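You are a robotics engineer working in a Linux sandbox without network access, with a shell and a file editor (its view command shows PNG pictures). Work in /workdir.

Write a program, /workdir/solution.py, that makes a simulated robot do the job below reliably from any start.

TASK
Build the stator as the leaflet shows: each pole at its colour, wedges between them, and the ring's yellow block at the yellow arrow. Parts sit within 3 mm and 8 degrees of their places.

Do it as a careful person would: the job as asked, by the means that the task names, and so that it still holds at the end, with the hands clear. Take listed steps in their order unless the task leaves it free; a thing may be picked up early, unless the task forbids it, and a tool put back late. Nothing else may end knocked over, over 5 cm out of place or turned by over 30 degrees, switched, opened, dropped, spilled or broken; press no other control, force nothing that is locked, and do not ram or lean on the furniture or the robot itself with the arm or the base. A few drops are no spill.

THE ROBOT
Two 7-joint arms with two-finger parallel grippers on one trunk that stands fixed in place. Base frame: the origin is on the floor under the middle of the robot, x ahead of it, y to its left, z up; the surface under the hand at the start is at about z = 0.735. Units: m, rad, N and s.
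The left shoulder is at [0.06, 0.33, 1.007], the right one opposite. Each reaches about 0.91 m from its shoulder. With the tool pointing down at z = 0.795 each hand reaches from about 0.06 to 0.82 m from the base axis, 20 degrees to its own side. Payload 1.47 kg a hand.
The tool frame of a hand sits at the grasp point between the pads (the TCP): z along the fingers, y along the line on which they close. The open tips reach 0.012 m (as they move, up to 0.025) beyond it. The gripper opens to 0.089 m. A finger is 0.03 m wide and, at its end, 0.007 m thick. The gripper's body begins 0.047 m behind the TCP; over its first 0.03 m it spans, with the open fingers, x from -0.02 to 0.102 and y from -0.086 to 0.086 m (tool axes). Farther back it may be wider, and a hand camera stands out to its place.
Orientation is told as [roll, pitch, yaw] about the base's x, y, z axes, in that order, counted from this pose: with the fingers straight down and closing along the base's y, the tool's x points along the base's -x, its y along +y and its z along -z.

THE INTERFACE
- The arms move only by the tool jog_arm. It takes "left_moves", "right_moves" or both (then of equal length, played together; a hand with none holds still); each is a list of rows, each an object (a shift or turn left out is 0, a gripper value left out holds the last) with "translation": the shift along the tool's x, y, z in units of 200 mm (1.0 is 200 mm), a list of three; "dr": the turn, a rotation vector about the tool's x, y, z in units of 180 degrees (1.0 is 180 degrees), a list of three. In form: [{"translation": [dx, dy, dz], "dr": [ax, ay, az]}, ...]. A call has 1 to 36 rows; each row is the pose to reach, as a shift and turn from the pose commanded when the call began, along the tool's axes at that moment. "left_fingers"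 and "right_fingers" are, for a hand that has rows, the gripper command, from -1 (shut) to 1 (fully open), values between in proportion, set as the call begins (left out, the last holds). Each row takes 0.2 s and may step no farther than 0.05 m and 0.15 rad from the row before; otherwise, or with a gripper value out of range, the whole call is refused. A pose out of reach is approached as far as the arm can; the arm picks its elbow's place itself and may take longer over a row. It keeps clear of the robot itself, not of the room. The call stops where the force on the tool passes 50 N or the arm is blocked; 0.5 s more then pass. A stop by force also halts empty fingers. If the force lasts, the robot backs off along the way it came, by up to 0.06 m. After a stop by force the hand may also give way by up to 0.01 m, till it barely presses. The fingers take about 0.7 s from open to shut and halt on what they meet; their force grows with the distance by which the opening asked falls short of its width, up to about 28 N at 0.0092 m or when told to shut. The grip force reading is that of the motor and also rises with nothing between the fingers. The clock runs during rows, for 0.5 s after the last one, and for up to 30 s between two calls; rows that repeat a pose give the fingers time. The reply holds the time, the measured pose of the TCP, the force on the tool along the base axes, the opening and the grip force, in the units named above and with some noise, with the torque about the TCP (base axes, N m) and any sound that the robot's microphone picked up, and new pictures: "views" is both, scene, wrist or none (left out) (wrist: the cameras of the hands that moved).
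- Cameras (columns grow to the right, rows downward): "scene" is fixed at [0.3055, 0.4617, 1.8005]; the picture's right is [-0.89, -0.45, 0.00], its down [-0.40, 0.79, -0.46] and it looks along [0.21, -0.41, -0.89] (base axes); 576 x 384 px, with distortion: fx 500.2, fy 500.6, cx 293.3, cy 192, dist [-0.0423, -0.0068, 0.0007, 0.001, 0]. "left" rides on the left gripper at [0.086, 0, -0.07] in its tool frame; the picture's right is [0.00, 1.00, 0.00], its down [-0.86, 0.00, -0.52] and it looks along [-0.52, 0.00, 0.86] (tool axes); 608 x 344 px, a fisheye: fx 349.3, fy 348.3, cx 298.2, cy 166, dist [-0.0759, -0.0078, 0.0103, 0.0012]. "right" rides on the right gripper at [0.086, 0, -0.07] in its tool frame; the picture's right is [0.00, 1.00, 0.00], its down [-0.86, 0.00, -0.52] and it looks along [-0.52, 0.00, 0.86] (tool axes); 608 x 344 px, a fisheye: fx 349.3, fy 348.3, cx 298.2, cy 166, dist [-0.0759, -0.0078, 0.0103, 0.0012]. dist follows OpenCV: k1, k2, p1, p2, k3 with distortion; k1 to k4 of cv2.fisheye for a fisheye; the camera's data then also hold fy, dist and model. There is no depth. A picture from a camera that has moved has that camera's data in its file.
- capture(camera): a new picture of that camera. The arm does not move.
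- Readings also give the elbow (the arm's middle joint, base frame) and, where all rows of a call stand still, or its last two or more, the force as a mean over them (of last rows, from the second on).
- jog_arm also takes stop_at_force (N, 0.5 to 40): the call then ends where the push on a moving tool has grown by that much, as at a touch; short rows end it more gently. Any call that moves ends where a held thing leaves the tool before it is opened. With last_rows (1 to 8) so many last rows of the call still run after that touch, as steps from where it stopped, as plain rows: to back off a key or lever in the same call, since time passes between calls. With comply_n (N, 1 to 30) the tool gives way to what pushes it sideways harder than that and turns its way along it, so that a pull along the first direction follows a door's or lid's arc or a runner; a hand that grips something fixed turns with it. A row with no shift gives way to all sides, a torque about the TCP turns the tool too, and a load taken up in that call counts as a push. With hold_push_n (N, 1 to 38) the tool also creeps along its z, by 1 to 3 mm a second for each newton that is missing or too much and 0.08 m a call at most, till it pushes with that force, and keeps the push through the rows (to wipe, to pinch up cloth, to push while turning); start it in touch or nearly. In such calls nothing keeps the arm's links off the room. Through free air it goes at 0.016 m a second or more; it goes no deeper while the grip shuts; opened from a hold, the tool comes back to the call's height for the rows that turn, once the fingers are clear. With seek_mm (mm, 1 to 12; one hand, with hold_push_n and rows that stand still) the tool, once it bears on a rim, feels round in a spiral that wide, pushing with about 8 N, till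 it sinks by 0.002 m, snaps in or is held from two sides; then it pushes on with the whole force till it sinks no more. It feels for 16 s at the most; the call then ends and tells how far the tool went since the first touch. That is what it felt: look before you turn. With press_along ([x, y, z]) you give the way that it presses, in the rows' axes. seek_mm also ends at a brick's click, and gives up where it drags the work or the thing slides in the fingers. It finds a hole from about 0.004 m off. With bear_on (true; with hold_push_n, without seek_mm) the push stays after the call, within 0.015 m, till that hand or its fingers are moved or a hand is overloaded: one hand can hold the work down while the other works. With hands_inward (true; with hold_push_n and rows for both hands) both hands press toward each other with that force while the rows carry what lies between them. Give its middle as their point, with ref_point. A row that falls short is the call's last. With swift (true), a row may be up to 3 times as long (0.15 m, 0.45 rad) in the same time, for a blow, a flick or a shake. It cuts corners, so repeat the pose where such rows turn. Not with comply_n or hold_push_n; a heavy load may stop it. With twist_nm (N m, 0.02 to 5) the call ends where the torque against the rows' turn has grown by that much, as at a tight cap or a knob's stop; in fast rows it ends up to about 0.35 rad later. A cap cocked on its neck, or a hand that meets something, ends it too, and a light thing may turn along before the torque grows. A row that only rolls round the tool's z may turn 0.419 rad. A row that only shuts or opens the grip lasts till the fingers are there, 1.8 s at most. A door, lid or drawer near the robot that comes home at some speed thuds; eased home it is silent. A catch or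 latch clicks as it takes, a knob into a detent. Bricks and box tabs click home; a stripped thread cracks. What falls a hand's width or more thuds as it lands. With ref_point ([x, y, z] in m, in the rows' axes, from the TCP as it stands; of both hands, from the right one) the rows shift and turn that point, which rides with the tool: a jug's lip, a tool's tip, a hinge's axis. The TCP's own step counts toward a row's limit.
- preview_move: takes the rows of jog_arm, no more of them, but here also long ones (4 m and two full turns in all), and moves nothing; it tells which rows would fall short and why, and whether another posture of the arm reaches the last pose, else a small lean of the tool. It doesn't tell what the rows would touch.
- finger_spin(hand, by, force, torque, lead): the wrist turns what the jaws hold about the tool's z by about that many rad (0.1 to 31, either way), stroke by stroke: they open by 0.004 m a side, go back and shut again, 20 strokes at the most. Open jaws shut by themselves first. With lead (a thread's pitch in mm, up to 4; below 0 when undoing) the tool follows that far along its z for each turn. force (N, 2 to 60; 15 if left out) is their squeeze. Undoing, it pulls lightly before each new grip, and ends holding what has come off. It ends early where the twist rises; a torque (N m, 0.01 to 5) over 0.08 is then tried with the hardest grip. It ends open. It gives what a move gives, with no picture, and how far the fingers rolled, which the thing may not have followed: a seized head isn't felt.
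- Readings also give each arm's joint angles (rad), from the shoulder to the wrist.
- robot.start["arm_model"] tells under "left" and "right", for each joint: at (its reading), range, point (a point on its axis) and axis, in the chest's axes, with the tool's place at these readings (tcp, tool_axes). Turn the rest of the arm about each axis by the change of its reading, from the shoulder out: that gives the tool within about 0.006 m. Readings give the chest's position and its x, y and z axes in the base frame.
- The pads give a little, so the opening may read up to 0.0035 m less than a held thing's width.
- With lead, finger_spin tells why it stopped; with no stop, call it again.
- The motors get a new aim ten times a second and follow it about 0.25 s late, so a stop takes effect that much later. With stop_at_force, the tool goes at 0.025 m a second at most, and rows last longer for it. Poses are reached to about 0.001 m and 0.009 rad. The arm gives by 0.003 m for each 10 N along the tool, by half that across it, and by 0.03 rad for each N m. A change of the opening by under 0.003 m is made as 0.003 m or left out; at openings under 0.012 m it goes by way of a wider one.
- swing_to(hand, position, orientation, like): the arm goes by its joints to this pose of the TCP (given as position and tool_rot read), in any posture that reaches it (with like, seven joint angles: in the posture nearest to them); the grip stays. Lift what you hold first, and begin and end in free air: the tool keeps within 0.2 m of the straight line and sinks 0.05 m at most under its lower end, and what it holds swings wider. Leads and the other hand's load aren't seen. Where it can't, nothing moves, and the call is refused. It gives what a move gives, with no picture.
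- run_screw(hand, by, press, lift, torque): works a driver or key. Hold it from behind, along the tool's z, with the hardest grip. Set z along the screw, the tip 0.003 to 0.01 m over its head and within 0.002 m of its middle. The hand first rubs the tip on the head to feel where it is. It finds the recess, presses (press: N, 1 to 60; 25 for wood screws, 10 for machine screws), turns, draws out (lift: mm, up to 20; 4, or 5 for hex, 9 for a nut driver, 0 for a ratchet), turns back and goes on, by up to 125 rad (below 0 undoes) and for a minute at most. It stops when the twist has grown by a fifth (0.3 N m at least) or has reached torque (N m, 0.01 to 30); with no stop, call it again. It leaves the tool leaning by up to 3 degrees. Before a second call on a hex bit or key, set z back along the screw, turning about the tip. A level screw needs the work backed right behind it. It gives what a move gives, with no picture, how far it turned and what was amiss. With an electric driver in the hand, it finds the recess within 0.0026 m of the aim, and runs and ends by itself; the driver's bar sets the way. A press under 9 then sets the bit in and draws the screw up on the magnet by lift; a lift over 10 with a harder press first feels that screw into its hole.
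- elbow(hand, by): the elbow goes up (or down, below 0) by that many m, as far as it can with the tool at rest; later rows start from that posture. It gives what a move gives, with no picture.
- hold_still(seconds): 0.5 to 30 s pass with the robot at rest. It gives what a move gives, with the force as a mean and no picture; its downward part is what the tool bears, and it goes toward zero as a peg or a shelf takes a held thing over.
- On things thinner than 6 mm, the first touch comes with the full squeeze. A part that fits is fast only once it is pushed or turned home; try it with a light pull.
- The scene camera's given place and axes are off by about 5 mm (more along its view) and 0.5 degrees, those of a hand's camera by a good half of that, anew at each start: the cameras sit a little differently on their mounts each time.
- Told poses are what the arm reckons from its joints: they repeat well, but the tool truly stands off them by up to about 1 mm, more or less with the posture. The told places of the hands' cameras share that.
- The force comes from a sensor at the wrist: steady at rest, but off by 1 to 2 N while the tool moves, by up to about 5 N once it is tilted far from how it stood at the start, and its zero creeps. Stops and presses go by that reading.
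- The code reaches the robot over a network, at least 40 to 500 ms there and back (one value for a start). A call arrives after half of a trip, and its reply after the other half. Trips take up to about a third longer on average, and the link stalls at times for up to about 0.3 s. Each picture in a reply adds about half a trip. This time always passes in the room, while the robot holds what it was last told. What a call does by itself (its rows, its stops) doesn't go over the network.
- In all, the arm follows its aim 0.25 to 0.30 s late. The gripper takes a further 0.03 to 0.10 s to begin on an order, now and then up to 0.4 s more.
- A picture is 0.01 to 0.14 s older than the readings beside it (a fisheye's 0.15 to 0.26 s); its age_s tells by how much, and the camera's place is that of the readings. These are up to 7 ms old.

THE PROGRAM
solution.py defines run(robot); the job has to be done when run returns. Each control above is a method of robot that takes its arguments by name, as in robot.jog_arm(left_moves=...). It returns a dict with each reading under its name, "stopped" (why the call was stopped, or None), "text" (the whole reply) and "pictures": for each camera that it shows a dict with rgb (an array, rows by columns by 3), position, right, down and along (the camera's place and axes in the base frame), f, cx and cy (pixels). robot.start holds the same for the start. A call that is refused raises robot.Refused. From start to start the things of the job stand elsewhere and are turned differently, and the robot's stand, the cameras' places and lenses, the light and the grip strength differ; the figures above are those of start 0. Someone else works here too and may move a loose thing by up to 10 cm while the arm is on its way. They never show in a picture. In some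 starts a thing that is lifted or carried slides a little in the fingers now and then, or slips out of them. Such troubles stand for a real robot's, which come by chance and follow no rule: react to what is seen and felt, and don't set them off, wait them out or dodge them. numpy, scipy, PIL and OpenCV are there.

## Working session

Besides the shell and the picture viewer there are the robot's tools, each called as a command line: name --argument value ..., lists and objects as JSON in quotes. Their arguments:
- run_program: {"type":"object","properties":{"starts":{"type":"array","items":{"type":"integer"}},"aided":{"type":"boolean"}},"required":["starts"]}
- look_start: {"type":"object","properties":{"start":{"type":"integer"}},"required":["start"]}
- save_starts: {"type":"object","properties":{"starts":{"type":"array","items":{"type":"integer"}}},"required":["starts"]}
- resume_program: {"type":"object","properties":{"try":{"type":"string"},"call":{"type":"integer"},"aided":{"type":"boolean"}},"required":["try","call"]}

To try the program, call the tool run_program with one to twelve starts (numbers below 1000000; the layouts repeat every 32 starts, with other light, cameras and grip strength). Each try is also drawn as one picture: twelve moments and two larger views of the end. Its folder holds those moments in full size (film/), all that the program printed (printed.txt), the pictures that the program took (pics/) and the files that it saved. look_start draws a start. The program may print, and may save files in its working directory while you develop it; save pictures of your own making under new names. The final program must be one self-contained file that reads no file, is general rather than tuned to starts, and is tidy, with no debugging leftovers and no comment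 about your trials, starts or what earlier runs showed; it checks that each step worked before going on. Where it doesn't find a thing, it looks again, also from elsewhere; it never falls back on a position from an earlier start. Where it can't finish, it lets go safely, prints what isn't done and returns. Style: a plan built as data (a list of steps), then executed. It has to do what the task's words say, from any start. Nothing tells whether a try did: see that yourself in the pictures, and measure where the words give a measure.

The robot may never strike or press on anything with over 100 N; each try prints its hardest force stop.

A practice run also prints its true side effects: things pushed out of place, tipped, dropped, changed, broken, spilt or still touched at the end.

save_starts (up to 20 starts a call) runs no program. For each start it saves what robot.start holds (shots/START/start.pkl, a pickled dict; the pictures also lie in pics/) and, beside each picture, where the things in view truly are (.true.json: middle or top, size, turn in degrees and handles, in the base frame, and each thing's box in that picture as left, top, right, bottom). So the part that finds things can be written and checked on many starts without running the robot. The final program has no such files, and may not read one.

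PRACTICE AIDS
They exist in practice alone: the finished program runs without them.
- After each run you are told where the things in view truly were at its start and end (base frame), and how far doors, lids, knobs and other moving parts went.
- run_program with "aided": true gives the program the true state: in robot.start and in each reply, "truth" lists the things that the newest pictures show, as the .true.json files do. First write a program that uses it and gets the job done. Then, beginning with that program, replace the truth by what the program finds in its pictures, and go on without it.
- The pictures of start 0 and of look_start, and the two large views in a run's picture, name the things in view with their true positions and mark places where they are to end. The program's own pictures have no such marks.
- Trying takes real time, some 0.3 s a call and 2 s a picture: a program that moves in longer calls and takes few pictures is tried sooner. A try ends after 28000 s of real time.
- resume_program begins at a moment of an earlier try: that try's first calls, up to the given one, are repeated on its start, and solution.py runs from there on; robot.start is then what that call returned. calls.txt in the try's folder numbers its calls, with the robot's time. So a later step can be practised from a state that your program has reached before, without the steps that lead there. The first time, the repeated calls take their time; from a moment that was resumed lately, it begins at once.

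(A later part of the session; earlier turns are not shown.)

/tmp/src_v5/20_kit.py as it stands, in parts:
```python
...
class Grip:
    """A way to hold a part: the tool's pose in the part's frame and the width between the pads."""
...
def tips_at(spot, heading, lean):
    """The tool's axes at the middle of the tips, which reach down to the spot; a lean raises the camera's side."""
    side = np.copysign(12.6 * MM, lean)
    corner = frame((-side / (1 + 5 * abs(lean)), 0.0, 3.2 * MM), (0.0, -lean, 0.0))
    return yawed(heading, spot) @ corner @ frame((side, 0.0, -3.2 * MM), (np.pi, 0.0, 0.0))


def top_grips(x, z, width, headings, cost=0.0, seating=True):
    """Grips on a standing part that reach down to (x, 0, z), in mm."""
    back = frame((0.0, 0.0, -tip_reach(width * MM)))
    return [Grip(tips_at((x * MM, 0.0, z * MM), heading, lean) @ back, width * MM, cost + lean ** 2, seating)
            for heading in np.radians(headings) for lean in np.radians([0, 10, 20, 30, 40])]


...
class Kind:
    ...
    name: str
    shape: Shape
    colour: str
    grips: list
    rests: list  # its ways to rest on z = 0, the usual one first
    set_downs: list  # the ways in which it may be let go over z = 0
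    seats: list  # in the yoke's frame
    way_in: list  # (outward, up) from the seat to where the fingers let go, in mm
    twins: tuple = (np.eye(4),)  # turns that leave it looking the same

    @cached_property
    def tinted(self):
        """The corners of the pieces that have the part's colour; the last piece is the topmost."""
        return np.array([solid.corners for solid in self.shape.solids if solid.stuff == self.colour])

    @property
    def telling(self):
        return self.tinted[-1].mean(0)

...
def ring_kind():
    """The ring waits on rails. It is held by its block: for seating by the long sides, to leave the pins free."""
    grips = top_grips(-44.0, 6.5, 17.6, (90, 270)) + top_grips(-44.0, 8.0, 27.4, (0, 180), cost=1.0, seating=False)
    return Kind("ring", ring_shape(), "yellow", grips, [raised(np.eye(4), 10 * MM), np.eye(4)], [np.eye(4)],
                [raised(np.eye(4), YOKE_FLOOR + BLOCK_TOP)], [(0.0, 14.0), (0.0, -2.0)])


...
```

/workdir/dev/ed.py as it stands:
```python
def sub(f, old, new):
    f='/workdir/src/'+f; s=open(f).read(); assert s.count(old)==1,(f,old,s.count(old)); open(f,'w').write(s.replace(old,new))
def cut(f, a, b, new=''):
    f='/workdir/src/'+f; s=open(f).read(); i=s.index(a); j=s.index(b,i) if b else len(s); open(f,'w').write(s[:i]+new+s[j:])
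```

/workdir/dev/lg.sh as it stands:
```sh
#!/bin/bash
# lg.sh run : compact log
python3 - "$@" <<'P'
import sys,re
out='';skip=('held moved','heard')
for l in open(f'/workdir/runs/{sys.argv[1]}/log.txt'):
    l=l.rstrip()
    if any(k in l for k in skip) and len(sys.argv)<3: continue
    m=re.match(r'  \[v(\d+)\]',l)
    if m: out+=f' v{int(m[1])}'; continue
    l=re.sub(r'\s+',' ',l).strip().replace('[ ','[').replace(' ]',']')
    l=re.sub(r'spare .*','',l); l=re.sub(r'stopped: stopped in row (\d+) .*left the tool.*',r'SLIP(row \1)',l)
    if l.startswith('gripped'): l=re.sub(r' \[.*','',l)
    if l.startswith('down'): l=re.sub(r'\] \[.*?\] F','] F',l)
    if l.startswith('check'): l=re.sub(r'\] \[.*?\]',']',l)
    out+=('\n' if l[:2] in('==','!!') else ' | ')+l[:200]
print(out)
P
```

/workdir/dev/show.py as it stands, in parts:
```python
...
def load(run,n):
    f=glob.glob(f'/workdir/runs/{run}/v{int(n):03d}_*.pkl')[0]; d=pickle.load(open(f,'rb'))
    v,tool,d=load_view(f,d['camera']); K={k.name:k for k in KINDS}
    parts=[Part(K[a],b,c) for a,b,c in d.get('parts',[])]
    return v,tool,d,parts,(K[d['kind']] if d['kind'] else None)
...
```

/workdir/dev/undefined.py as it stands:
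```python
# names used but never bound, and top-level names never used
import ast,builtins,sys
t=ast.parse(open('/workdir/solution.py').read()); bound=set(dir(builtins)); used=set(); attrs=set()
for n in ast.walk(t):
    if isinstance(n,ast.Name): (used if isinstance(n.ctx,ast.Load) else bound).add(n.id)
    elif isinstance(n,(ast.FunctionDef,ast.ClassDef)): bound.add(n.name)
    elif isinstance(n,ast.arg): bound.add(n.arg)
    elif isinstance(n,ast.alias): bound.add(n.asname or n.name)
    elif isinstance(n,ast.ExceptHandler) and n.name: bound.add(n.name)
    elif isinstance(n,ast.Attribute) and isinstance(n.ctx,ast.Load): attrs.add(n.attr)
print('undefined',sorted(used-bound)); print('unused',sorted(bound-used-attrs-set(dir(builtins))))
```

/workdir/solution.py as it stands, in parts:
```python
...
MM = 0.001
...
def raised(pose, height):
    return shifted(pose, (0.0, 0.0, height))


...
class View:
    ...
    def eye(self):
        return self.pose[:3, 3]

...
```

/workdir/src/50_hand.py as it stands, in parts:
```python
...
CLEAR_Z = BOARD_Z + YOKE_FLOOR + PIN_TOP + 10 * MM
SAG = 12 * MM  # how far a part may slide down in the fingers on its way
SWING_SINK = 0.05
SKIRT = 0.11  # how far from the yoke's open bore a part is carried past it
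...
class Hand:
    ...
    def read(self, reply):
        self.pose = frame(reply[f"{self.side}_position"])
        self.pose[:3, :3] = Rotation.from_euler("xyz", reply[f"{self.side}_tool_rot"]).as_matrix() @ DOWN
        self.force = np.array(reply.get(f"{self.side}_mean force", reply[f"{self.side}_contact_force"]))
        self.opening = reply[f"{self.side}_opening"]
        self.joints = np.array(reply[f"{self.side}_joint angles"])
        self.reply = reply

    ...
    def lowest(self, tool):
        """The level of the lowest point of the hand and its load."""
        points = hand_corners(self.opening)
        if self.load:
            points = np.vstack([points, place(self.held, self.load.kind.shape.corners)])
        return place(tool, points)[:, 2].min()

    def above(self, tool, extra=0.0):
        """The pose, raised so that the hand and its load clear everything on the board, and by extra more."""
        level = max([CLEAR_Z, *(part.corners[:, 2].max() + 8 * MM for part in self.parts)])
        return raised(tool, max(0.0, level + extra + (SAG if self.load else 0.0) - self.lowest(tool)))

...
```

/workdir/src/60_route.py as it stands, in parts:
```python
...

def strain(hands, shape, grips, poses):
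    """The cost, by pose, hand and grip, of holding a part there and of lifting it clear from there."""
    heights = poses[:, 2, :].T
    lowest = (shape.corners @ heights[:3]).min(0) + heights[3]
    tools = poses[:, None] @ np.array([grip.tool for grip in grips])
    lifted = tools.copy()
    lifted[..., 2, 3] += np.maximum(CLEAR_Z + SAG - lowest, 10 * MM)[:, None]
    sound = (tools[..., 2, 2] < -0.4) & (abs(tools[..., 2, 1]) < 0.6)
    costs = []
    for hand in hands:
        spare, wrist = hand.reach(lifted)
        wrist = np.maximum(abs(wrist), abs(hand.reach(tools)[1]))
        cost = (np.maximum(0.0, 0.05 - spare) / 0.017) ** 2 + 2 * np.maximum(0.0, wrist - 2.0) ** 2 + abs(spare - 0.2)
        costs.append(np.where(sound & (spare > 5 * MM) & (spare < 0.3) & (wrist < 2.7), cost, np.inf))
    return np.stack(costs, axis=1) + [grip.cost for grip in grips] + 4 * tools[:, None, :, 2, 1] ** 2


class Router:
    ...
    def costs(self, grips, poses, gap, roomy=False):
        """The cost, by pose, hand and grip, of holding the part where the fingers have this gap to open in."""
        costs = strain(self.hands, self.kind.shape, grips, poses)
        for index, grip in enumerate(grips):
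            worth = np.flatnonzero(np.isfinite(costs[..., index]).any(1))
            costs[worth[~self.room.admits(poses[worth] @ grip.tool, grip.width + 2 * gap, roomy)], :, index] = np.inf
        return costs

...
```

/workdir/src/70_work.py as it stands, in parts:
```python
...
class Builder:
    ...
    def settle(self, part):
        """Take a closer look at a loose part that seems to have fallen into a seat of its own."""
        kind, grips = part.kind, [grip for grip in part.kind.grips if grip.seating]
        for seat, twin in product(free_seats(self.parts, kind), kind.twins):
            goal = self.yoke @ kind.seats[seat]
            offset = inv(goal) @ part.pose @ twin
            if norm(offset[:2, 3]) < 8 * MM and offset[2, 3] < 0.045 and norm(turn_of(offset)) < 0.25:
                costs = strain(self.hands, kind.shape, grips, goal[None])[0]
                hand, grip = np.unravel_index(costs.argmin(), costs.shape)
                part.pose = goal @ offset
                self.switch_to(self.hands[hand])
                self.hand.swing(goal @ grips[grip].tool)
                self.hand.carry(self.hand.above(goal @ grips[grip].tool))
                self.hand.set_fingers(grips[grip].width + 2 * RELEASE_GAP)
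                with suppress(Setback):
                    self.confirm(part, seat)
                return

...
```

View /workdir/view/a.png

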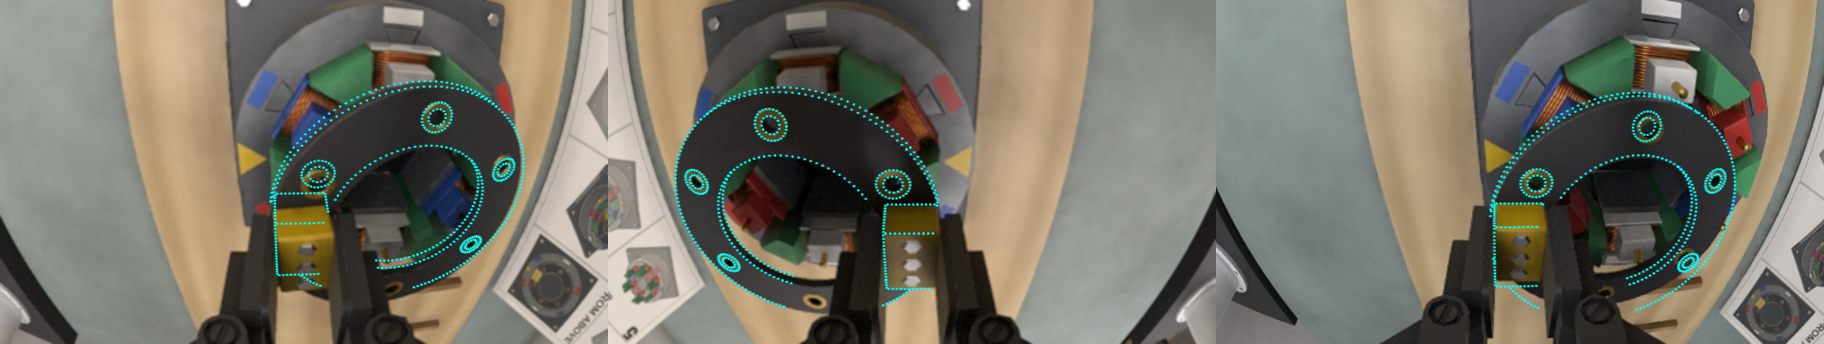

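```bash
cd /workdir && export OMP_NUM_THREADS=1 && cp solution.py /tmp/solution_025.py && python - <<'EOF'
exec(open('dev/ed.py').read())
sub('50_hand.py','''SAG = 12 * MM  # how far a part may slide down in the fingers on its way
''','')
sub('50_hand.py','''        return raised(tool, max(0.0, level + extra + (SAG if self.load else 0.0) - self.lowest(tool)))''',
'''        sag = self.load.kind.sag if self.load else 0.0
        return raised(tool, max(0.0, level + sag + extra - self.lowest(tool)))''')
sub('20_kit.py','''    twins: tuple = (np.eye(4),)  # turns that leave it looking the same
''','''    twins: tuple = (np.eye(4),)  # turns that leave it looking the same
    sag: float = 12 * MM  # how much lower it may come to hang if it slides in the fingers
''')
sub('20_kit.py','[(0.0, 14.0), (0.0, -2.0)])','[(0.0, 14.0), (0.0, -2.0)], sag=25 * MM)')
sub('60_route.py','def strain(hands, shape, grips, poses):','def strain(hands, kind, grips, poses):')
sub('60_route.py','lowest = (shape.corners @ heights[:3])','lowest = (kind.shape.corners @ heights[:3])')
sub('60_route.py','CLEAR_Z + SAG - lowest','CLEAR_Z + kind.sag - lowest')
sub('60_route.py','strain(self.hands, self.kind.shape, grips, poses)','strain(self.hands, self.kind, grips, poses)')
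sub('70_work.py','strain(self.hands, kind.shape, grips, goal[None])','strain(self.hands, kind, grips, goal[None])')
EOF
grep -n "strain(\|SAG" src/*.py; (python dev/t5.py $(seq 0 15) > /tmp/a2.txt &  python dev/t5.py $(seq 16 31) > /tmp/b2.txt; wait); diff <(cat /tmp/a.txt /tmp/b.txt | sed 's/ [0-9]*$//') <(cat /tmp/a2.txt /tmp/b2.txt | sed 's/ [0-9]*$//'); dev/build.sh dev/debug.py; python dev/undefined.py
```

```text
src/60_route.py:89:def strain(hands, kind, grips, poses):
src/60_route.py:128:        costs = strain(self.hands, self.kind, grips, poses)
src/70_work.py:295:                costs = strain(self.hands, kind, grips, goal[None])[0]
1c1
< 0 [0.6  0.05] l0 l10 l0 l0 l0 l10 l0 l0 l20 l0 l20 l30 l30
---
> 0 [0.6  0.05] l0 l10 l0 l0 l0 l10 l0 l0 l20 l0 l20 l30 l40
undefined []
unused ['_']
```

```bash
cd /workdir && export OMP_NUM_THREADS=1 && python - <<'EOF'
exec(open('dev/ed.py').read())
sub('20_kit.py','def top_grips(x, z, width, headings, cost=0.0, seating=True):','def top_grips(x, z, width, headings, cost=0.0, lean_cost=1.0, seating=True):')
sub('20_kit.py','''    return [Grip(tips_at((x * MM, 0.0, z * MM), heading, lean) @ back, width * MM, cost + lean ** 2, seating)
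''','''    spot = (x * MM, 0.0, z * MM)
    return [Grip(tips_at(spot, heading, lean) @ back, width * MM, cost + lean_cost * lean ** 2, seating)
''')
sub('20_kit.py','''    grips = top_grips(-44.0, 6.5, 17.6, (90, 270)) + top_grips(-44.0, 8.0, 27.4, (0, 180), cost=1.0, seating=False)
''','''    grips = (top_grips(-44.0, 6.5, 17.6, (90, 270), lean_cost=4.0)
             + top_grips(-44.0, 8.0, 27.4, (0, 180), cost=1.0, seating=False))
''')
EOF
(python dev/t5.py $(seq 0 15) > /tmp/a2.txt &  python dev/t5.py $(seq 16 31) > /tmp/b2.txt; wait); diff <(cat /tmp/a.txt /tmp/b.txt | sed 's/ [0-9]*$//') <(cat /tmp/a2.txt /tmp/b2.txt | sed 's/ [0-9]*$//') | grep '>'; dev/build.sh dev/debug.py; python dev/undefined.py
```

```text
> 0 [0.6  0.05] l0 l10 l0 l0 l0 l10 l0 l0 l20 l0 l20 l30 r0
> 7 [0.65 0.1 ] l0 l10 l0 l30 l0 l10 l0 l0 l20 l20 l20 r20 r10
> 9 [0.65 0.1 ] l0 l10 l10 l10 l10 l30 l0 l0 l20 l20 l20 r20 r10
> 11 [0.65 0.1 ] l0 l10 l0 l20 l10 l30 l0 l0 l20 l20 l20 r20 r10
> 13 [0.65 0.1 ] l0 l10 l10 l20 l10 l30 l0 l0 l20 l20 l20 r20 r10
> 22 [0.65 0.1 ] l0 l30 l0 l20 l0 l10 l0 l0 l20 l20 l20 r20 r10
undefined []
unused ['_']
```

run_program --starts '[2069,2070,2072,2073,2074,2075,2076,2079,2048,2054,2066,2077]'

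```text
start 2069: the program ran to its end; ended at 694 s after 278 calls; force stops 0; side effects: none; picture: runs/026_start2069/film.png
truly, at the start (base frame, m): red wound pole middle [0.523, 0.133, 0.784], turned 5.0 degrees; green slot wedge middle [0.487, -0.2, 0.78], turned -90.0 degrees; white wound pole middle [0.607, 0.192, 0.784], turned 0.0 degrees; green slot wedge middle [0.487, -0.262, 0.78], turned -90.0 degrees; blue wound pole middle [0.515, 0.19, 0.784], turned 90.0 degrees; green slot wedge middle [0.487, -0.324, 0.78], turned -90.0 degrees; red wound pole middle [0.698, 0.115, 0.784], turned -90.0 degrees; green slot wedge middle [0.552, -0.2, 0.78], turned -90.0 degrees; white wound pole middle [0.676, 0.197, 0.784], turned 142.0 degrees; green slot wedge middle [0.552, -0.262, 0.78], turned -90.0 degrees; blue wound pole middle [0.605, 0.115, 0.784], turned 90.0 degrees; green slot wedge middle [0.552, -0.324, 0.78], turned -90.0 degrees; connection ring middle [0.672, -0.265, 0.767], turned -90.0 degrees; stator yoke middle [0.602, -0.05, 0.775], turned -90.0 degrees; stator kit board middle [0.602, -0.05, 0.757], turned -90.0 degrees
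truly, at the end (base frame, m): red wound pole middle [0.56, -0.074, 0.796], turned 120.0 degrees; green slot wedge middle [0.627, -0.007, 0.792], turned -30.0 degrees; white wound pole middle [0.602, -0.001, 0.796], turned 0.0 degrees; green slot wedge middle [0.627, -0.093, 0.792], turned -150.0 degrees; blue wound pole middle [0.644, -0.074, 0.796], turned -120.0 degrees; green slot wedge middle [0.552, -0.05, 0.792], turned 90.0 degrees; red wound pole middle [0.644, -0.025, 0.796], turned -60.0 degrees; green slot wedge middle [0.589, -0.213, 0.755], turned -109.0 degrees; white wound pole middle [0.602, -0.098, 0.796], turned -180.0 degrees; green slot wedge middle [0.652, -0.05, 0.792], turned -90.0 degrees; blue wound pole middle [0.56, -0.026, 0.796], turned 60.0 degrees; green slot wedge middle [0.577, -0.093, 0.792], turned 151.0 degrees; connection ring middle [0.672, -0.265, 0.767], turned -90.0 degrees
seat wedge 3 of 6: the wedge slipped out of the fingers
seat wedge 6 of 6: no wedge is to be seen and reached
seat wedge 6 of 6: no wedge is to be seen and reached
seat wedge 6 of 6: no wedge is to be seen and reached
seat wedge 6 of 6: no wedge is to be seen and reached
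seat wedge 6 of 6: no wedge is to be seen and reached
seat wedge 6 of 6: no wedge is to be seen and reached
seat wedge 6 of 6: no wedge is to be seen and reached
seat wedge 6 of 6: no wedge is to be seen and reached
seat wedge 6 of 6: no wedge is to be seen and reached
seat wedge 6 of 6: no wedge is to be seen and reached
Not done: seat wedge 6 of 6, seat ring 1 of 1

start 2070: the program ran to its end; ended at 484 s after 232 calls; force stops 0; side effects: none; picture: runs/026_start2070/film.png
truly, at the start (base frame, m): red wound pole middle [0.55, 0.275, 0.784], turned -117.0 degrees; green slot wedge middle [0.537, -0.05, 0.78], turned -90.0 degrees; white wound pole middle [0.657, 0.342, 0.784], turned 0.0 degrees; green slot wedge middle [0.537, -0.112, 0.78], turned -90.0 degrees; blue wound pole middle [0.565, 0.34, 0.784], turned 90.0 degrees; green slot wedge middle [0.537, -0.174, 0.78], turned -90.0 degrees; red wound pole middle [0.76, 0.263, 0.784], turned -157.0 degrees; green slot wedge middle [0.602, -0.05, 0.78], turned -90.0 degrees; white wound pole middle [0.738, 0.361, 0.784], turned 24.0 degrees; green slot wedge middle [0.602, -0.112, 0.78], turned -90.0 degrees; blue wound pole middle [0.673, 0.267, 0.784], turned 36.0 degrees; green slot wedge middle [0.602, -0.174, 0.78], turned -90.0 degrees; connection ring middle [0.722, -0.115, 0.767], turned -90.0 degrees
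truly, at the end (base frame, m): red wound pole middle [0.61, 0.076, 0.796], turned 120.0 degrees; green slot wedge middle [0.603, 0.1, 0.792], turned 90.0 degrees; white wound pole middle [0.652, 0.052, 0.796], turned 180.0 degrees; green slot wedge middle [0.627, 0.144, 0.792], turned 31.0 degrees; blue wound pole middle [0.61, 0.125, 0.796], turned 60.0 degrees; green slot wedge middle [0.677, 0.144, 0.792], turned -29.0 degrees; red wound pole middle [0.694, 0.125, 0.796], turned -60.0 degrees; green slot wedge middle [0.677, 0.057, 0.792], turned -150.0 degrees; white wound pole middle [0.652, 0.149, 0.796], turned 0.0 degrees; green slot wedge middle [0.702, 0.101, 0.792], turned -90.0 degrees; blue wound pole middle [0.694, 0.076, 0.796], turned -120.0 degrees; green slot wedge middle [0.627, 0.056, 0.792], turned 150.0 degrees; connection ring middle [0.652, 0.1, 0.835], turned -90.0 degrees
seat wedge 5 of 6: the wedge slipped out of the fingers
The stator is built.

start 2072: the program ran to its end; ended at 442 s after 227 calls; force stops 0; side effects: none; picture: runs/026_start2072/film.png
truly, at the start (base frame, m): red wound pole middle [0.508, 0.181, 0.784], turned 30.0 degrees; green slot wedge middle [0.487, -0.15, 0.78], turned -90.0 degrees; white wound pole middle [0.607, 0.242, 0.784], turned 0.0 degrees; green slot wedge middle [0.487, -0.212, 0.78], turned -90.0 degrees; blue wound pole middle [0.515, 0.24, 0.784], turned 90.0 degrees; green slot wedge middle [0.487, -0.274, 0.78], turned -90.0 degrees; red wound pole middle [0.698, 0.165, 0.784], turned -90.0 degrees; green slot wedge middle [0.552, -0.15, 0.78], turned -90.0 degrees; white wound pole middle [0.697, 0.242, 0.784], turned 0.0 degrees; green slot wedge middle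 [0.552, -0.212, 0.78], turned -90.0 degrees; blue wound pole middle [0.593, 0.156, 0.784], turned 140.0 degrees; green slot wedge middle [0.552, -0.274, 0.78], turned -90.0 degrees; connection ring middle [0.672, -0.215, 0.767], turned -90.0 degrees; stator yoke middle [0.602, 0.0, 0.775], turned -90.0 degrees; stator kit board middle [0.602, 0.0, 0.757], turned -90.0 degrees
truly, at the end (base frame, m): red wound pole middle [0.644, 0.025, 0.796], turned -60.0 degrees; green slot wedge middle [0.552, 0.0, 0.792], turned 90.0 degrees; white wound pole middle [0.602, -0.049, 0.796], turned 180.0 degrees; green slot wedge middle [0.627, 0.043, 0.792], turned -30.0 degrees; blue wound pole middle [0.56, 0.025, 0.796], turned 60.0 degrees; green slot wedge middle [0.578, 0.044, 0.792], turned 30.0 degrees; red wound pole middle [0.561, -0.024, 0.796], turned 120.0 degrees; green slot wedge middle [0.651, 0.0, 0.792], turned -90.0 degrees; white wound pole middle [0.602, 0.048, 0.796], turned 0.0 degrees; green slot wedge middle [0.627, -0.043, 0.792], turned -150.0 degrees; blue wound pole middle [0.644, -0.024, 0.796], turned -120.0 degrees; green slot wedge middle [0.577, -0.042, 0.792], turned 150.0 degrees; connection ring middle [0.603, 0.0, 0.835], turned -90.0 degrees
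seat red pole 2 of 2: the red pole slipped out of the fingers
The stator is built.

start 2073: the program ran to its end; ended at 430 s after 228 calls; force stops 0; side effects: none; picture: runs/026_start2073/film.png
truly, at the start (base frame, m): red wound pole middle [0.568, 0.215, 0.784], turned -90.0 degrees; green slot wedge middle [0.537, -0.1, 0.78], turned -90.0 degrees; white wound pole middle [0.657, 0.292, 0.784], turned 0.0 degrees; green slot wedge middle [0.537, -0.162, 0.78], turned -90.0 degrees; blue wound pole middle [0.565, 0.29, 0.784], turned 90.0 degrees; green slot wedge middle [0.537, -0.224, 0.78], turned -90.0 degrees; red wound pole middle [0.748, 0.215, 0.784], turned -90.0 degrees; green slot wedge middle [0.602, -0.1, 0.78], turned -90.0 degrees; white wound pole middle [0.747, 0.292, 0.784], turned 0.0 degrees; green slot wedge middle [0.602, -0.162, 0.78], turned -90.0 degrees; blue wound pole middle [0.655, 0.215, 0.784], turned 90.0 degrees; green slot wedge middle [0.602, -0.224, 0.78], turned -90.0 degrees; connection ring middle [0.722, -0.165, 0.767], turned -90.0 degrees; stator yoke middle [0.652, 0.05, 0.775], turned -90.0 degrees; stator kit board middle [0.652, 0.05, 0.757], turned -90.0 degrees
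truly, at the end (base frame, m): red wound pole middle [0.694, 0.075, 0.796], turned -60.0 degrees; green slot wedge middle [0.603, 0.05, 0.792], turned 90.0 degrees; white wound pole middle [0.652, 0.002, 0.796], turned -180.0 degrees; green slot wedge middle [0.627, 0.093, 0.792], turned 29.0 degrees; blue wound pole middle [0.694, 0.026, 0.796], turned -120.0 degrees; green slot wedge middle [0.628, 0.007, 0.792], turned 151.0 degrees; red wound pole middle [0.61, 0.026, 0.796], turned 120.0 degrees; green slot wedge middle [0.676, 0.094, 0.792], turned -30.0 degrees; white wound pole middle [0.652, 0.099, 0.796], turned 0.0 degrees; green slot wedge middle [0.701, 0.051, 0.792], turned -91.0 degrees; blue wound pole middle [0.61, 0.074, 0.796], turned 60.0 degrees; green slot wedge middle [0.677, 0.007, 0.792], turned -150.0 degrees; connection ring middle [0.652, 0.05, 0.835], turned -90.0 degrees
The stator is built.

start 2074: the program ran to its end; ended at 796 s after 355 calls; force stops 0; side effects: none; picture: runs/026_start2074/film.png
truly, at the start (base frame, m): red wound pole middle [0.518, 0.165, 0.784], turned -90.0 degrees; green slot wedge middle [0.487, -0.15, 0.78], turned -90.0 degrees; white wound pole middle [0.607, 0.242, 0.784], turned 0.0 degrees; green slot wedge middle [0.487, -0.212, 0.78], turned -90.0 degrees; blue wound pole middle [0.515, 0.24, 0.784], turned 90.0 degrees; green slot wedge middle [0.487, -0.274, 0.78], turned -90.0 degrees; red wound pole middle [0.698, 0.165, 0.784], turned -90.0 degrees; green slot wedge middle [0.552, -0.15, 0.78], turned -90.0 degrees; white wound pole middle [0.697, 0.242, 0.784], turned 0.0 degrees; green slot wedge middle [0.552, -0.212, 0.78], turned -90.0 degrees; blue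 wound pole middle [0.605, 0.165, 0.784], turned 90.0 degrees; green slot wedge middle [0.552, -0.274, 0.78], turned -90.0 degrees; connection ring middle [0.672, -0.215, 0.767], turned -90.0 degrees; stator yoke middle [0.602, 0.0, 0.775], turned -90.0 degrees; stator kit board middle [0.602, 0.0, 0.757], turned -90.0 degrees
truly, at the end (base frame, m): red wound pole middle [0.56, -0.024, 0.796], turned 120.0 degrees; green slot wedge middle [0.552, 0.001, 0.792], turned 90.0 degrees; white wound pole middle [0.602, -0.048, 0.796], turned 180.0 degrees; green slot wedge middle [0.652, 0.001, 0.792], turned -90.0 degrees; blue wound pole middle [0.644, -0.024, 0.796], turned -120.0 degrees; green slot wedge middle [0.577, 0.043, 0.792], turned 30.0 degrees; red wound pole middle [0.643, 0.024, 0.796], turned -60.0 degrees; green slot wedge middle [0.627, 0.043, 0.792], turned -30.0 degrees; white wound pole middle [0.602, 0.049, 0.796], turned 0.0 degrees; green slot wedge middle [0.627, -0.042, 0.792], turned -150.0 degrees; blue wound pole middle [0.56, 0.024, 0.796], turned 60.0 degrees; green slot wedge middle [0.578, -0.044, 0.792], turned 150.0 degrees; connection ring middle [0.602, 0.0, 0.835], turned -90.0 degrees
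find the parts: the right camera doesn't get a good view of the yoke
find the parts: the right camera doesn't get a good view of the yoke
find the parts: the right camera doesn't get a good view of the yoke
find the parts: the right camera doesn't get a good view of the yoke
The stator is built.

start 2075: the program ran to its end; ended at 762 s after 356 calls; force stops 0; side effects: none; picture: runs/026_start2075/film.png
truly, at the start (base frame, m): red wound pole middle [0.518, 0.115, 0.784], turned -90.0 degrees; green slot wedge middle [0.487, -0.2, 0.78], turned -90.0 degrees; white wound pole middle [0.607, 0.192, 0.784], turned 0.0 degrees; green slot wedge middle [0.487, -0.262, 0.78], turned -90.0 degrees; blue wound pole middle [0.515, 0.19, 0.784], turned 90.0 degrees; green slot wedge middle [0.487, -0.324, 0.78], turned -90.0 degrees; red wound pole middle [0.698, 0.115, 0.784], turned -90.0 degrees; green slot wedge middle [0.552, -0.2, 0.78], turned -90.0 degrees; white wound pole middle [0.697, 0.192, 0.784], turned 0.0 degrees; green slot wedge middle [0.552, -0.262, 0.78], turned -90.0 degrees; blue wound pole middle [0.625, 0.132, 0.784], turned 147.0 degrees; green slot wedge middle [0.552, -0.324, 0.78], turned -90.0 degrees; connection ring middle [0.672, -0.265, 0.767], turned -90.0 degrees; stator yoke middle [0.602, -0.05, 0.775], turned -90.0 degrees; stator kit board middle [0.602, -0.05, 0.757], turned -90.0 degrees
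truly, at the end (base frame, m): red wound pole middle [0.56, -0.074, 0.796], turned 120.0 degrees; green slot wedge middle [0.652, -0.05, 0.792], turned -90.0 degrees; white wound pole middle [0.602, -0.098, 0.796], turned 180.0 degrees; green slot wedge middle [0.627, -0.006, 0.792], turned -30.0 degrees; blue wound pole middle [0.56, -0.025, 0.796], turned 60.0 degrees; green slot wedge middle [0.577, -0.007, 0.792], turned 30.0 degrees; red wound pole middle [0.644, -0.026, 0.796], turned -60.0 degrees; green slot wedge middle [0.552, -0.05, 0.792], turned 90.0 degrees; white wound pole middle [0.602, -0.001, 0.796], turned 0.0 degrees; green slot wedge middle [0.627, -0.092, 0.792], turned -150.0 degrees; blue wound pole middle [0.644, -0.074, 0.796], turned -120.0 degrees; green slot wedge middle [0.578, -0.093, 0.792], turned 151.0 degrees; connection ring middle [0.603, -0.05, 0.835], turned -89.0 degrees
seat white pole 2 of 2: the white pole slipped out of the fingers
seat white pole 2 of 2: the white pole slipped out of the fingers
seat white pole 2 of 2: the white pole slipped out of the fingers
seat blue pole 2 of 2: the blue pole slipped out of the fingers
seat wedge 1 of 6: the wedge hasn't gone home
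The stator is built.

start 2076: the program ran to its end; ended at 555 s after 247 calls; force stops 0; side effects: none; picture: runs/026_start2076/film.png
truly, at the start (base frame, m): red wound pole middle [0.568, 0.115, 0.784], turned -90.0 degrees; green slot wedge middle [0.537, -0.2, 0.78], turned -90.0 degrees; white wound pole middle [0.657, 0.191, 0.784], turned 0.0 degrees; green slot wedge middle [0.537, -0.262, 0.78], turned -90.0 degrees; blue wound pole middle [0.586, 0.169, 0.784], turned 130.0 degrees; green slot wedge middle [0.537, -0.324, 0.78], turned -90.0 degrees; red wound pole middle [0.748, 0.115, 0.784], turned -90.0 degrees; green slot wedge middle [0.602, -0.2, 0.78], turned -90.0 degrees; white wound pole middle [0.747, 0.191, 0.784], turned 0.0 degrees; green slot wedge middle [0.602, -0.262, 0.78], turned -90.0 degrees; blue wound pole middle [0.656, 0.115, 0.784], turned 90.0 degrees; green slot wedge middle [0.602, -0.324, 0.78], turned -90.0 degrees; connection ring middle [0.722, -0.265, 0.767], turned -90.0 degrees
truly, at the end (base frame, m): red wound pole middle [0.61, -0.075, 0.796], turned 120.0 degrees; green slot wedge middle [0.627, -0.007, 0.792], turned 31.0 degrees; white wound pole middle [0.652, -0.098, 0.796], turned -180.0 degrees; green slot wedge middle [0.677, -0.007, 0.792], turned -30.0 degrees; blue wound pole middle [0.694, -0.074, 0.796], turned -120.0 degrees; green slot wedge middle [0.602, -0.051, 0.792], turned 90.0 degrees; red wound pole middle [0.694, -0.026, 0.796], turned -60.0 degrees; green slot wedge middle [0.701, -0.05, 0.792], turned -90.0 degrees; white wound pole middle [0.652, -0.001, 0.796], turned 0.0 degrees; green slot wedge middle [0.676, -0.092, 0.792], turned -150.0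 degrees; blue wound pole middle [0.61, -0.026, 0.796], turned 60.0 degrees; green slot wedge middle [0.627, -0.093, 0.792], turned 150.0 degrees; connection ring middle [0.652, -0.049, 0.835], turned -90.0 degrees
seat blue pole 1 of 2: the blue pole slipped out of the fingers
The stator is built.

start 2079: the program ran to its end; ended at 438 s after 212 calls; force stops 0; side effects: none; picture: runs/026_start2079/film.png
truly, at the start (base frame, m): red wound pole middle [0.518, 0.165, 0.784], turned -90.0 degrees; green slot wedge middle [0.487, -0.15, 0.78], turned -90.0 degrees; white wound pole middle [0.607, 0.242, 0.784], turned 0.0 degrees; green slot wedge middle [0.487, -0.212, 0.78], turned -90.0 degrees; blue wound pole middle [0.533, 0.242, 0.784], turned -15.0 degrees; green slot wedge middle [0.487, -0.274, 0.78], turned -90.0 degrees; red wound pole middle [0.678, 0.155, 0.784], turned -132.0 degrees; green slot wedge middle [0.552, -0.15, 0.78], turned -90.0 degrees; white wound pole middle [0.697, 0.242, 0.784], turned 0.0 degrees; green slot wedge middle [0.552, -0.212, 0.78], turned -90.0 degrees; blue wound pole middle [0.605, 0.165, 0.784], turned 90.0 degrees; green slot wedge middle [0.552, -0.274, 0.78], turned -90.0 degrees; connection ring middle [0.672, -0.215, 0.767], turned -90.0 degrees; stator yoke middle [0.602, 0.0, 0.775], turned -90.0 degrees; stator kit board middle [0.602, 0.0, 0.757], turned -90.0 degrees
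truly, at the end (base frame, m): red wound pole middle [0.644, 0.025, 0.796], turned -60.0 degrees; green slot wedge middle [0.553, 0.001, 0.792], turned 90.0 degrees; white wound pole middle [0.602, -0.049, 0.796], turned -180.0 degrees; green slot wedge middle [0.652, 0.001, 0.792], turned -90.0 degrees; blue wound pole middle [0.644, -0.024, 0.796], turned -120.0 degrees; green slot wedge middle [0.577, 0.043, 0.792], turned 30.0 degrees; red wound pole middle [0.56, -0.024, 0.796], turned 120.0 degrees; green slot wedge middle [0.627, 0.043, 0.792], turned -30.0 degrees; white wound pole middle [0.602, 0.049, 0.796], turned 0.0 degrees; green slot wedge middle [0.627, -0.043, 0.792], turned -150.0 degrees; blue wound pole middle [0.56, 0.025, 0.796], turned 60.0 degrees; green slot wedge middle [0.577, -0.043, 0.792], turned 150.0 degrees; connection ring middle [0.603, 0.001, 0.835], turned -89.0 degrees
The stator is built.

start 2048: the program ran to its end; ended at 467 s after 215 calls; force stops 0; side effects: none; picture: runs/026_start2048/film.png
truly, at the start (base frame, m): red wound pole middle [0.518, 0.215, 0.784], turned -90.0 degrees; green slot wedge middle [0.487, -0.1, 0.78], turned -90.0 degrees; white wound pole middle [0.607, 0.292, 0.784], turned 0.0 degrees; green slot wedge middle [0.487, -0.162, 0.78], turned -90.0 degrees; blue wound pole middle [0.515, 0.29, 0.784], turned 90.0 degrees; green slot wedge middle [0.487, -0.224, 0.78], turned -90.0 degrees; red wound pole middle [0.698, 0.215, 0.784], turned -90.0 degrees; green slot wedge middle [0.552, -0.1, 0.78], turned -90.0 degrees; white wound pole middle [0.698, 0.307, 0.784], turned -157.0 degrees; green slot wedge middle [0.552, -0.162, 0.78], turned -90.0 degrees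; blue wound pole middle [0.622, 0.22, 0.784], turned 143.0 degrees; green slot wedge middle [0.552, -0.224, 0.78], turned -90.0 degrees; connection ring middle [0.672, -0.165, 0.767], turned -90.0 degrees; stator yoke middle [0.602, 0.05, 0.775], turned -90.0 degrees; stator kit board middle [0.602, 0.05, 0.757], turned -90.0 degrees
truly, at the end (base frame, m): red wound pole middle [0.56, 0.026, 0.796], turned 120.0 degrees; green slot wedge middle [0.627, 0.008, 0.792], turned -150.0 degrees; white wound pole middle [0.602, 0.098, 0.796], turned -1.0 degrees; green slot wedge middle [0.552, 0.05, 0.792], turned 90.0 degrees; blue wound pole middle [0.56, 0.074, 0.796], turned 60.0 degrees; green slot wedge middle [0.652, 0.051, 0.792], turned -91.0 degrees; red wound pole middle [0.644, 0.075, 0.796], turned -60.0 degrees; green slot wedge middle [0.577, 0.007, 0.792], turned 149.0 degrees; white wound pole middle [0.602, 0.003, 0.796], turned -180.0 degrees; green slot wedge middle [0.626, 0.093, 0.792], turned -31.0 degrees; blue wound pole middle [0.644, 0.026, 0.796], turned -120.0 degrees; green slot wedge middle [0.577, 0.093, 0.792], turned 30.0 degrees; connection ring middle [0.603, 0.051, 0.835], turned -90.0 degrees
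The stator is built.

start 2054: the program ran to its end; ended at 591 s after 356 calls; force stops 0; side effects: none; picture: runs/026_start2054/film.png
truly, at the start (base frame, m): red wound pole middle [0.618, 0.065, 0.784], turned -90.0 degrees; green slot wedge middle [0.587, -0.25, 0.78], turned -90.0 degrees; white wound pole middle [0.707, 0.141, 0.784], turned 0.0 degrees; green slot wedge middle [0.587, -0.312, 0.78], turned -90.0 degrees; blue wound pole middle [0.626, 0.122, 0.784], turned -168.0 degrees; green slot wedge middle [0.587, -0.374, 0.78], turned -90.0 degrees; red wound pole middle [0.808, 0.052, 0.784], turned 137.0 degrees; green slot wedge middle [0.652, -0.25, 0.78], turned -90.0 degrees; white wound pole middle [0.797, 0.141, 0.784], turned 0.0 degrees; green slot wedge middle [0.652, -0.312, 0.78], turned -90.0 degrees; blue wound pole middle [0.723, 0.061, 0.784], turned -167.0 degrees; green slot wedge middle [0.652, -0.374, 0.78], turned -90.0 degrees; connection ring middle [0.772, -0.315, 0.767], turned -90.0 degrees
truly, at the end (base frame, m): red wound pole middle [0.744, -0.076, 0.796], turned -60.0 degrees; green slot wedge middle [0.587, -0.25, 0.78], turned -90.0 degrees; white wound pole middle [0.702, -0.149, 0.796], turned 180.0 degrees; green slot wedge middle [0.677, -0.143, 0.792], turned 152.0 degrees; blue wound pole middle [0.66, -0.076, 0.796], turned 60.0 degrees; green slot wedge middle [0.587, -0.374, 0.78], turned -90.0 degrees; red wound pole middle [0.66, -0.124, 0.796], turned 120.0 degrees; green slot wedge middle [0.652, -0.25, 0.78], turned -90.0 degrees; white wound pole middle [0.702, -0.052, 0.796], turned 0.0 degrees; green slot wedge middle [0.653, -0.1, 0.792], turned 90.0 degrees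; blue wound pole middle [0.744, -0.124, 0.796], turned -120.0 degrees; green slot wedge middle [0.652, -0.374, 0.78], turned -90.0 degrees; connection ring middle [0.772, -0.315, 0.767], turned -90.0 degrees
seat wedge 3 of 6: no wedge is to be seen and reached
seat wedge 3 of 6: no wedge is to be seen and reached
seat wedge 3 of 6: no wedge is to be seen and reached
seat wedge 3 of 6: no wedge is to be seen and reached
seat wedge 3 of 6: no wedge is to be seen and reached
seat wedge 3 of 6: no wedge is to be seen and reached
seat wedge 3 of 6: no wedge is to be seen and reached
seat wedge 3 of 6: no wedge is to be seen and reached
seat wedge 3 of 6: no wedge is to be seen and reached
seat wedge 3 of 6: no wedge is to be seen and reached
Not done: seat wedge 3 of 6, seat wedge 4 of 6, seat wedge 5 of 6, seat wedge 6 of 6, seat ring 1 of 1

start 2066: the program ran to its end; ended at 482 s after 226 calls; force stops 0; side effects: none; picture: runs/026_start2066/film.png
truly, at the start (base frame, m): red wound pole middle [0.618, 0.115, 0.784], turned -90.0 degrees; green slot wedge middle [0.587, -0.2, 0.78], turned -90.0 degrees; white wound pole middle [0.707, 0.192, 0.784], turned 0.0 degrees; green slot wedge middle [0.587, -0.262, 0.78], turned -90.0 degrees; blue wound pole middle [0.615, 0.19, 0.784], turned 90.0 degrees; green slot wedge middle [0.587, -0.324, 0.78], turned -90.0 degrees; red wound pole middle [0.803, 0.098, 0.784], turned 152.0 degrees; green slot wedge middle [0.652, -0.2, 0.78], turned -90.0 degrees; white wound pole middle [0.813, 0.186, 0.784], turned 68.0 degrees; green slot wedge middle [0.652, -0.262, 0.78], turned -90.0 degrees; blue wound pole middle [0.721, 0.102, 0.784], turned -170.0 degrees; green slot wedge middle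 [0.652, -0.324, 0.78], turned -90.0 degrees; connection ring middle [0.772, -0.265, 0.767], turned -90.0 degrees; stator yoke middle [0.702, -0.05, 0.775], turned -90.0 degrees; stator kit board middle [0.702, -0.05, 0.757], turned -90.0 degrees
truly, at the end (base frame, m): red wound pole middle [0.744, -0.026, 0.796], turned -60.0 degrees; green slot wedge middle [0.727, -0.006, 0.792], turned -30.0 degrees; white wound pole middle [0.702, -0.098, 0.796], turned -180.0 degrees; green slot wedge middle [0.727, -0.093, 0.792], turned -149.0 degrees; blue wound pole middle [0.66, -0.026, 0.796], turned 59.0 degrees; green slot wedge middle [0.678, -0.007, 0.792], turned 31.0 degrees; red wound pole middle [0.66, -0.074, 0.796], turned 120.0 degrees; green slot wedge middle [0.752, -0.05, 0.792], turned -92.0 degrees; white wound pole middle [0.702, -0.001, 0.796], turned 0.0 degrees; green slot wedge middle [0.677, -0.093, 0.792], turned 151.0 degrees; blue wound pole middle [0.744, -0.074, 0.796], turned -120.0 degrees; green slot wedge middle [0.653, -0.05, 0.792], turned 88.0 degrees; connection ring middle [0.703, -0.049, 0.835], turned -90.0 degrees
The stator is built.

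start 2077: the program ran to its end; ended at 463 s after 252 calls; force stops 0; side effects: none; picture: runs/026_start2077/film.png
truly, at the start (base frame, m): red wound pole middle [0.618, 0.115, 0.784], turned -90.0 degrees; green slot wedge middle [0.587, -0.2, 0.78], turned -90.0 degrees; white wound pole middle [0.707, 0.192, 0.784], turned 0.0 degrees; green slot wedge middle [0.587, -0.262, 0.78], turned -90.0 degrees; blue wound pole middle [0.615, 0.19, 0.784], turned 90.0 degrees; green slot wedge middle [0.587, -0.324, 0.78], turned -90.0 degrees; red wound pole middle [0.808, 0.104, 0.784], turned 176.0 degrees; green slot wedge middle [0.652, -0.2, 0.78], turned -90.0 degrees; white wound pole middle [0.804, 0.178, 0.784], turned -164.0 degrees; green slot wedge middle [0.652, -0.262, 0.78], turned -90.0 degrees; blue wound pole middle [0.722, 0.101, 0.784], turned -169.0 degrees; green slot wedge middle [0.652, -0.324, 0.78], turned -90.0 degrees; connection ring middle [0.772, -0.265, 0.767], turned -90.0 degrees
truly, at the end (base frame, m): red wound pole middle [0.744, -0.025, 0.796], turned -60.0 degrees; green slot wedge middle [0.728, -0.006, 0.792], turned -30.0 degrees; white wound pole middle [0.702, -0.001, 0.796], turned 0.0 degrees; green slot wedge middle [0.677, -0.092, 0.792], turned 150.0 degrees; blue wound pole middle [0.66, -0.025, 0.796], turned 60.0 degrees; green slot wedge middle [0.727, -0.092, 0.792], turned -150.0 degrees; red wound pole middle [0.66, -0.074, 0.796], turned 120.0 degrees; green slot wedge middle [0.752, -0.05, 0.792], turned -90.0 degrees; white wound pole middle [0.702, -0.098, 0.796], turned -180.0 degrees; green slot wedge middle [0.652, -0.049, 0.792], turned 89.0 degrees; blue wound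 pole middle [0.744, -0.074, 0.796], turned -120.0 degrees; green slot wedge middle [0.678, -0.007, 0.792], turned 30.0 degrees; connection ring middle [0.703, -0.049, 0.835], turned -90.0 degrees
seat wedge 3 of 6: the wedge slipped out of the fingers
seat wedge 3 of 6: the wedge slipped out of the fingers
The stator is built.
```

```bash
cd /workdir; ls; wc -l src/*.py; ls runs | tail -30; cat dev/lg2.sh; cat dev/debug.py
```

```text
dev
pics
runs
shots
solution.py
src
start0
view
   30 src/00_head.py
  160 src/10_geometry.py
  309 src/20_kit.py
  164 src/30_view.py
  241 src/40_find.py
  214 src/50_hand.py
  204 src/60_route.py
  385 src/70_work.py
 1707 total
022_start318
023_start293
024_start323
024_start325
024_start336
024_start350
025_start1024
025_start1031
025_start1032
025_start1033
025_start1034
025_start1035
025_start1037
025_start1038
025_start1039
025_start1041
025_start1043
025_start1044
026_start2048
026_start2054
026_start2066
026_start2069
026_start2070
026_start2072
026_start2073
026_start2074
026_start2075
026_start2076
026_start2077
026_start2079
#!/bin/bash
# lg2.sh run from count : short log lines
/workdir/dev/lg.sh $1 | sed -E 's/ \| stock [12] lost \[\] new \[\] missing \[\] [0-9.]+//g; s/ \| planning took [0-9.]+//g; s/missing \[\] //g; s/lost \[\] //g; s/([0-9]\.[0-9])[0-9]/\1/g; s/stopped in row/ST/g' | tail -n +$2 | head -$3 | cut -c1-${4:-420}
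import pickle, time as _time
np.set_printoptions(precision=1, suppress=True, linewidth=200)
_log = open("log.txt", "w")
def LOG(*a):
    print(*[round(float(x), 2) if isinstance(x, (float, np.floating)) else x for x in a], file=_log, flush=True)
_look = Hand.look
_n = [0]
def look(self, *a):
    view = _look(self, *a)
    _n[0] += 1
    d = {k: v for k, v in self.reply.items() if k != "text"}
    d.update(camera=self.camera, held=self.held if self.load else None, kind=self.load.kind.name if self.load else None)
    if _b: d.update(yoke=_b[0].yoke, parts=[(p.kind.name, p.pose, p.seat) for p in _b[0].parts])
    pickle.dump(d, open(f"v{_n[0]:03d}_{self.side}.pkl", "wb"))
    LOG(f"  [v{_n[0]:03d}] t={self.reply['clock']}")
    return view
Hand.look = look
_b = []
_init = Builder.__init__
def init(self, robot):
    _init(self, robot); _b.append(self)
Builder.__init__ = init
_read = Hand.read
def read(self, reply):
    _read(self, reply)
    if reply.get("stopped") and "changed by as much" not in str(reply["stopped"]): LOG("  stopped:", reply["stopped"], reply["clock"])
    for k in reply:
        if "sound" in k or "heard" in k: LOG("  ", k, reply[k], reply["clock"])
Hand.read = read
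_measure = Builder.measure
def measure(self, view, **k):
    h = self.hand; before = h.held
    ok = _measure(self, view, **k)
    pad = frame((0, 0, 0.02)); ch = inv(pad) @ h.held @ inv(before) @ pad
    LOG("  held moved", ch[:3, 3] / MM, turn_of(ch) * 1000, "w", h.opening * 1000)
    return ok
Builder.measure = measure

_stock = Builder.take_stock
def stock(self, views, *a):
    t = _time.time(); before = list(self.parts); _stock(self, views, *a)
    if a and self.parts == before and not self.missing(): return
    LOG("  stock", len(views), "lost", [p.kind.name for p in before if p not in self.parts], "new", [(p.kind.name, (p.middle * 1000).round().astype(int).tolist(), round(np.degrees(tilt_of(p.pose)))) for p in self.parts if p not in before] if before else len(self.parts), "missing", [k.name for k in self.missing()], _time.time() - t)
Builder.take_stock = stock
_next = next_move
def next_move(*a):
    t = _time.time(); m = _next(*a)
    if _time.time() - t > 8: LOG("  planning took", _time.time() - t)
    return m
```

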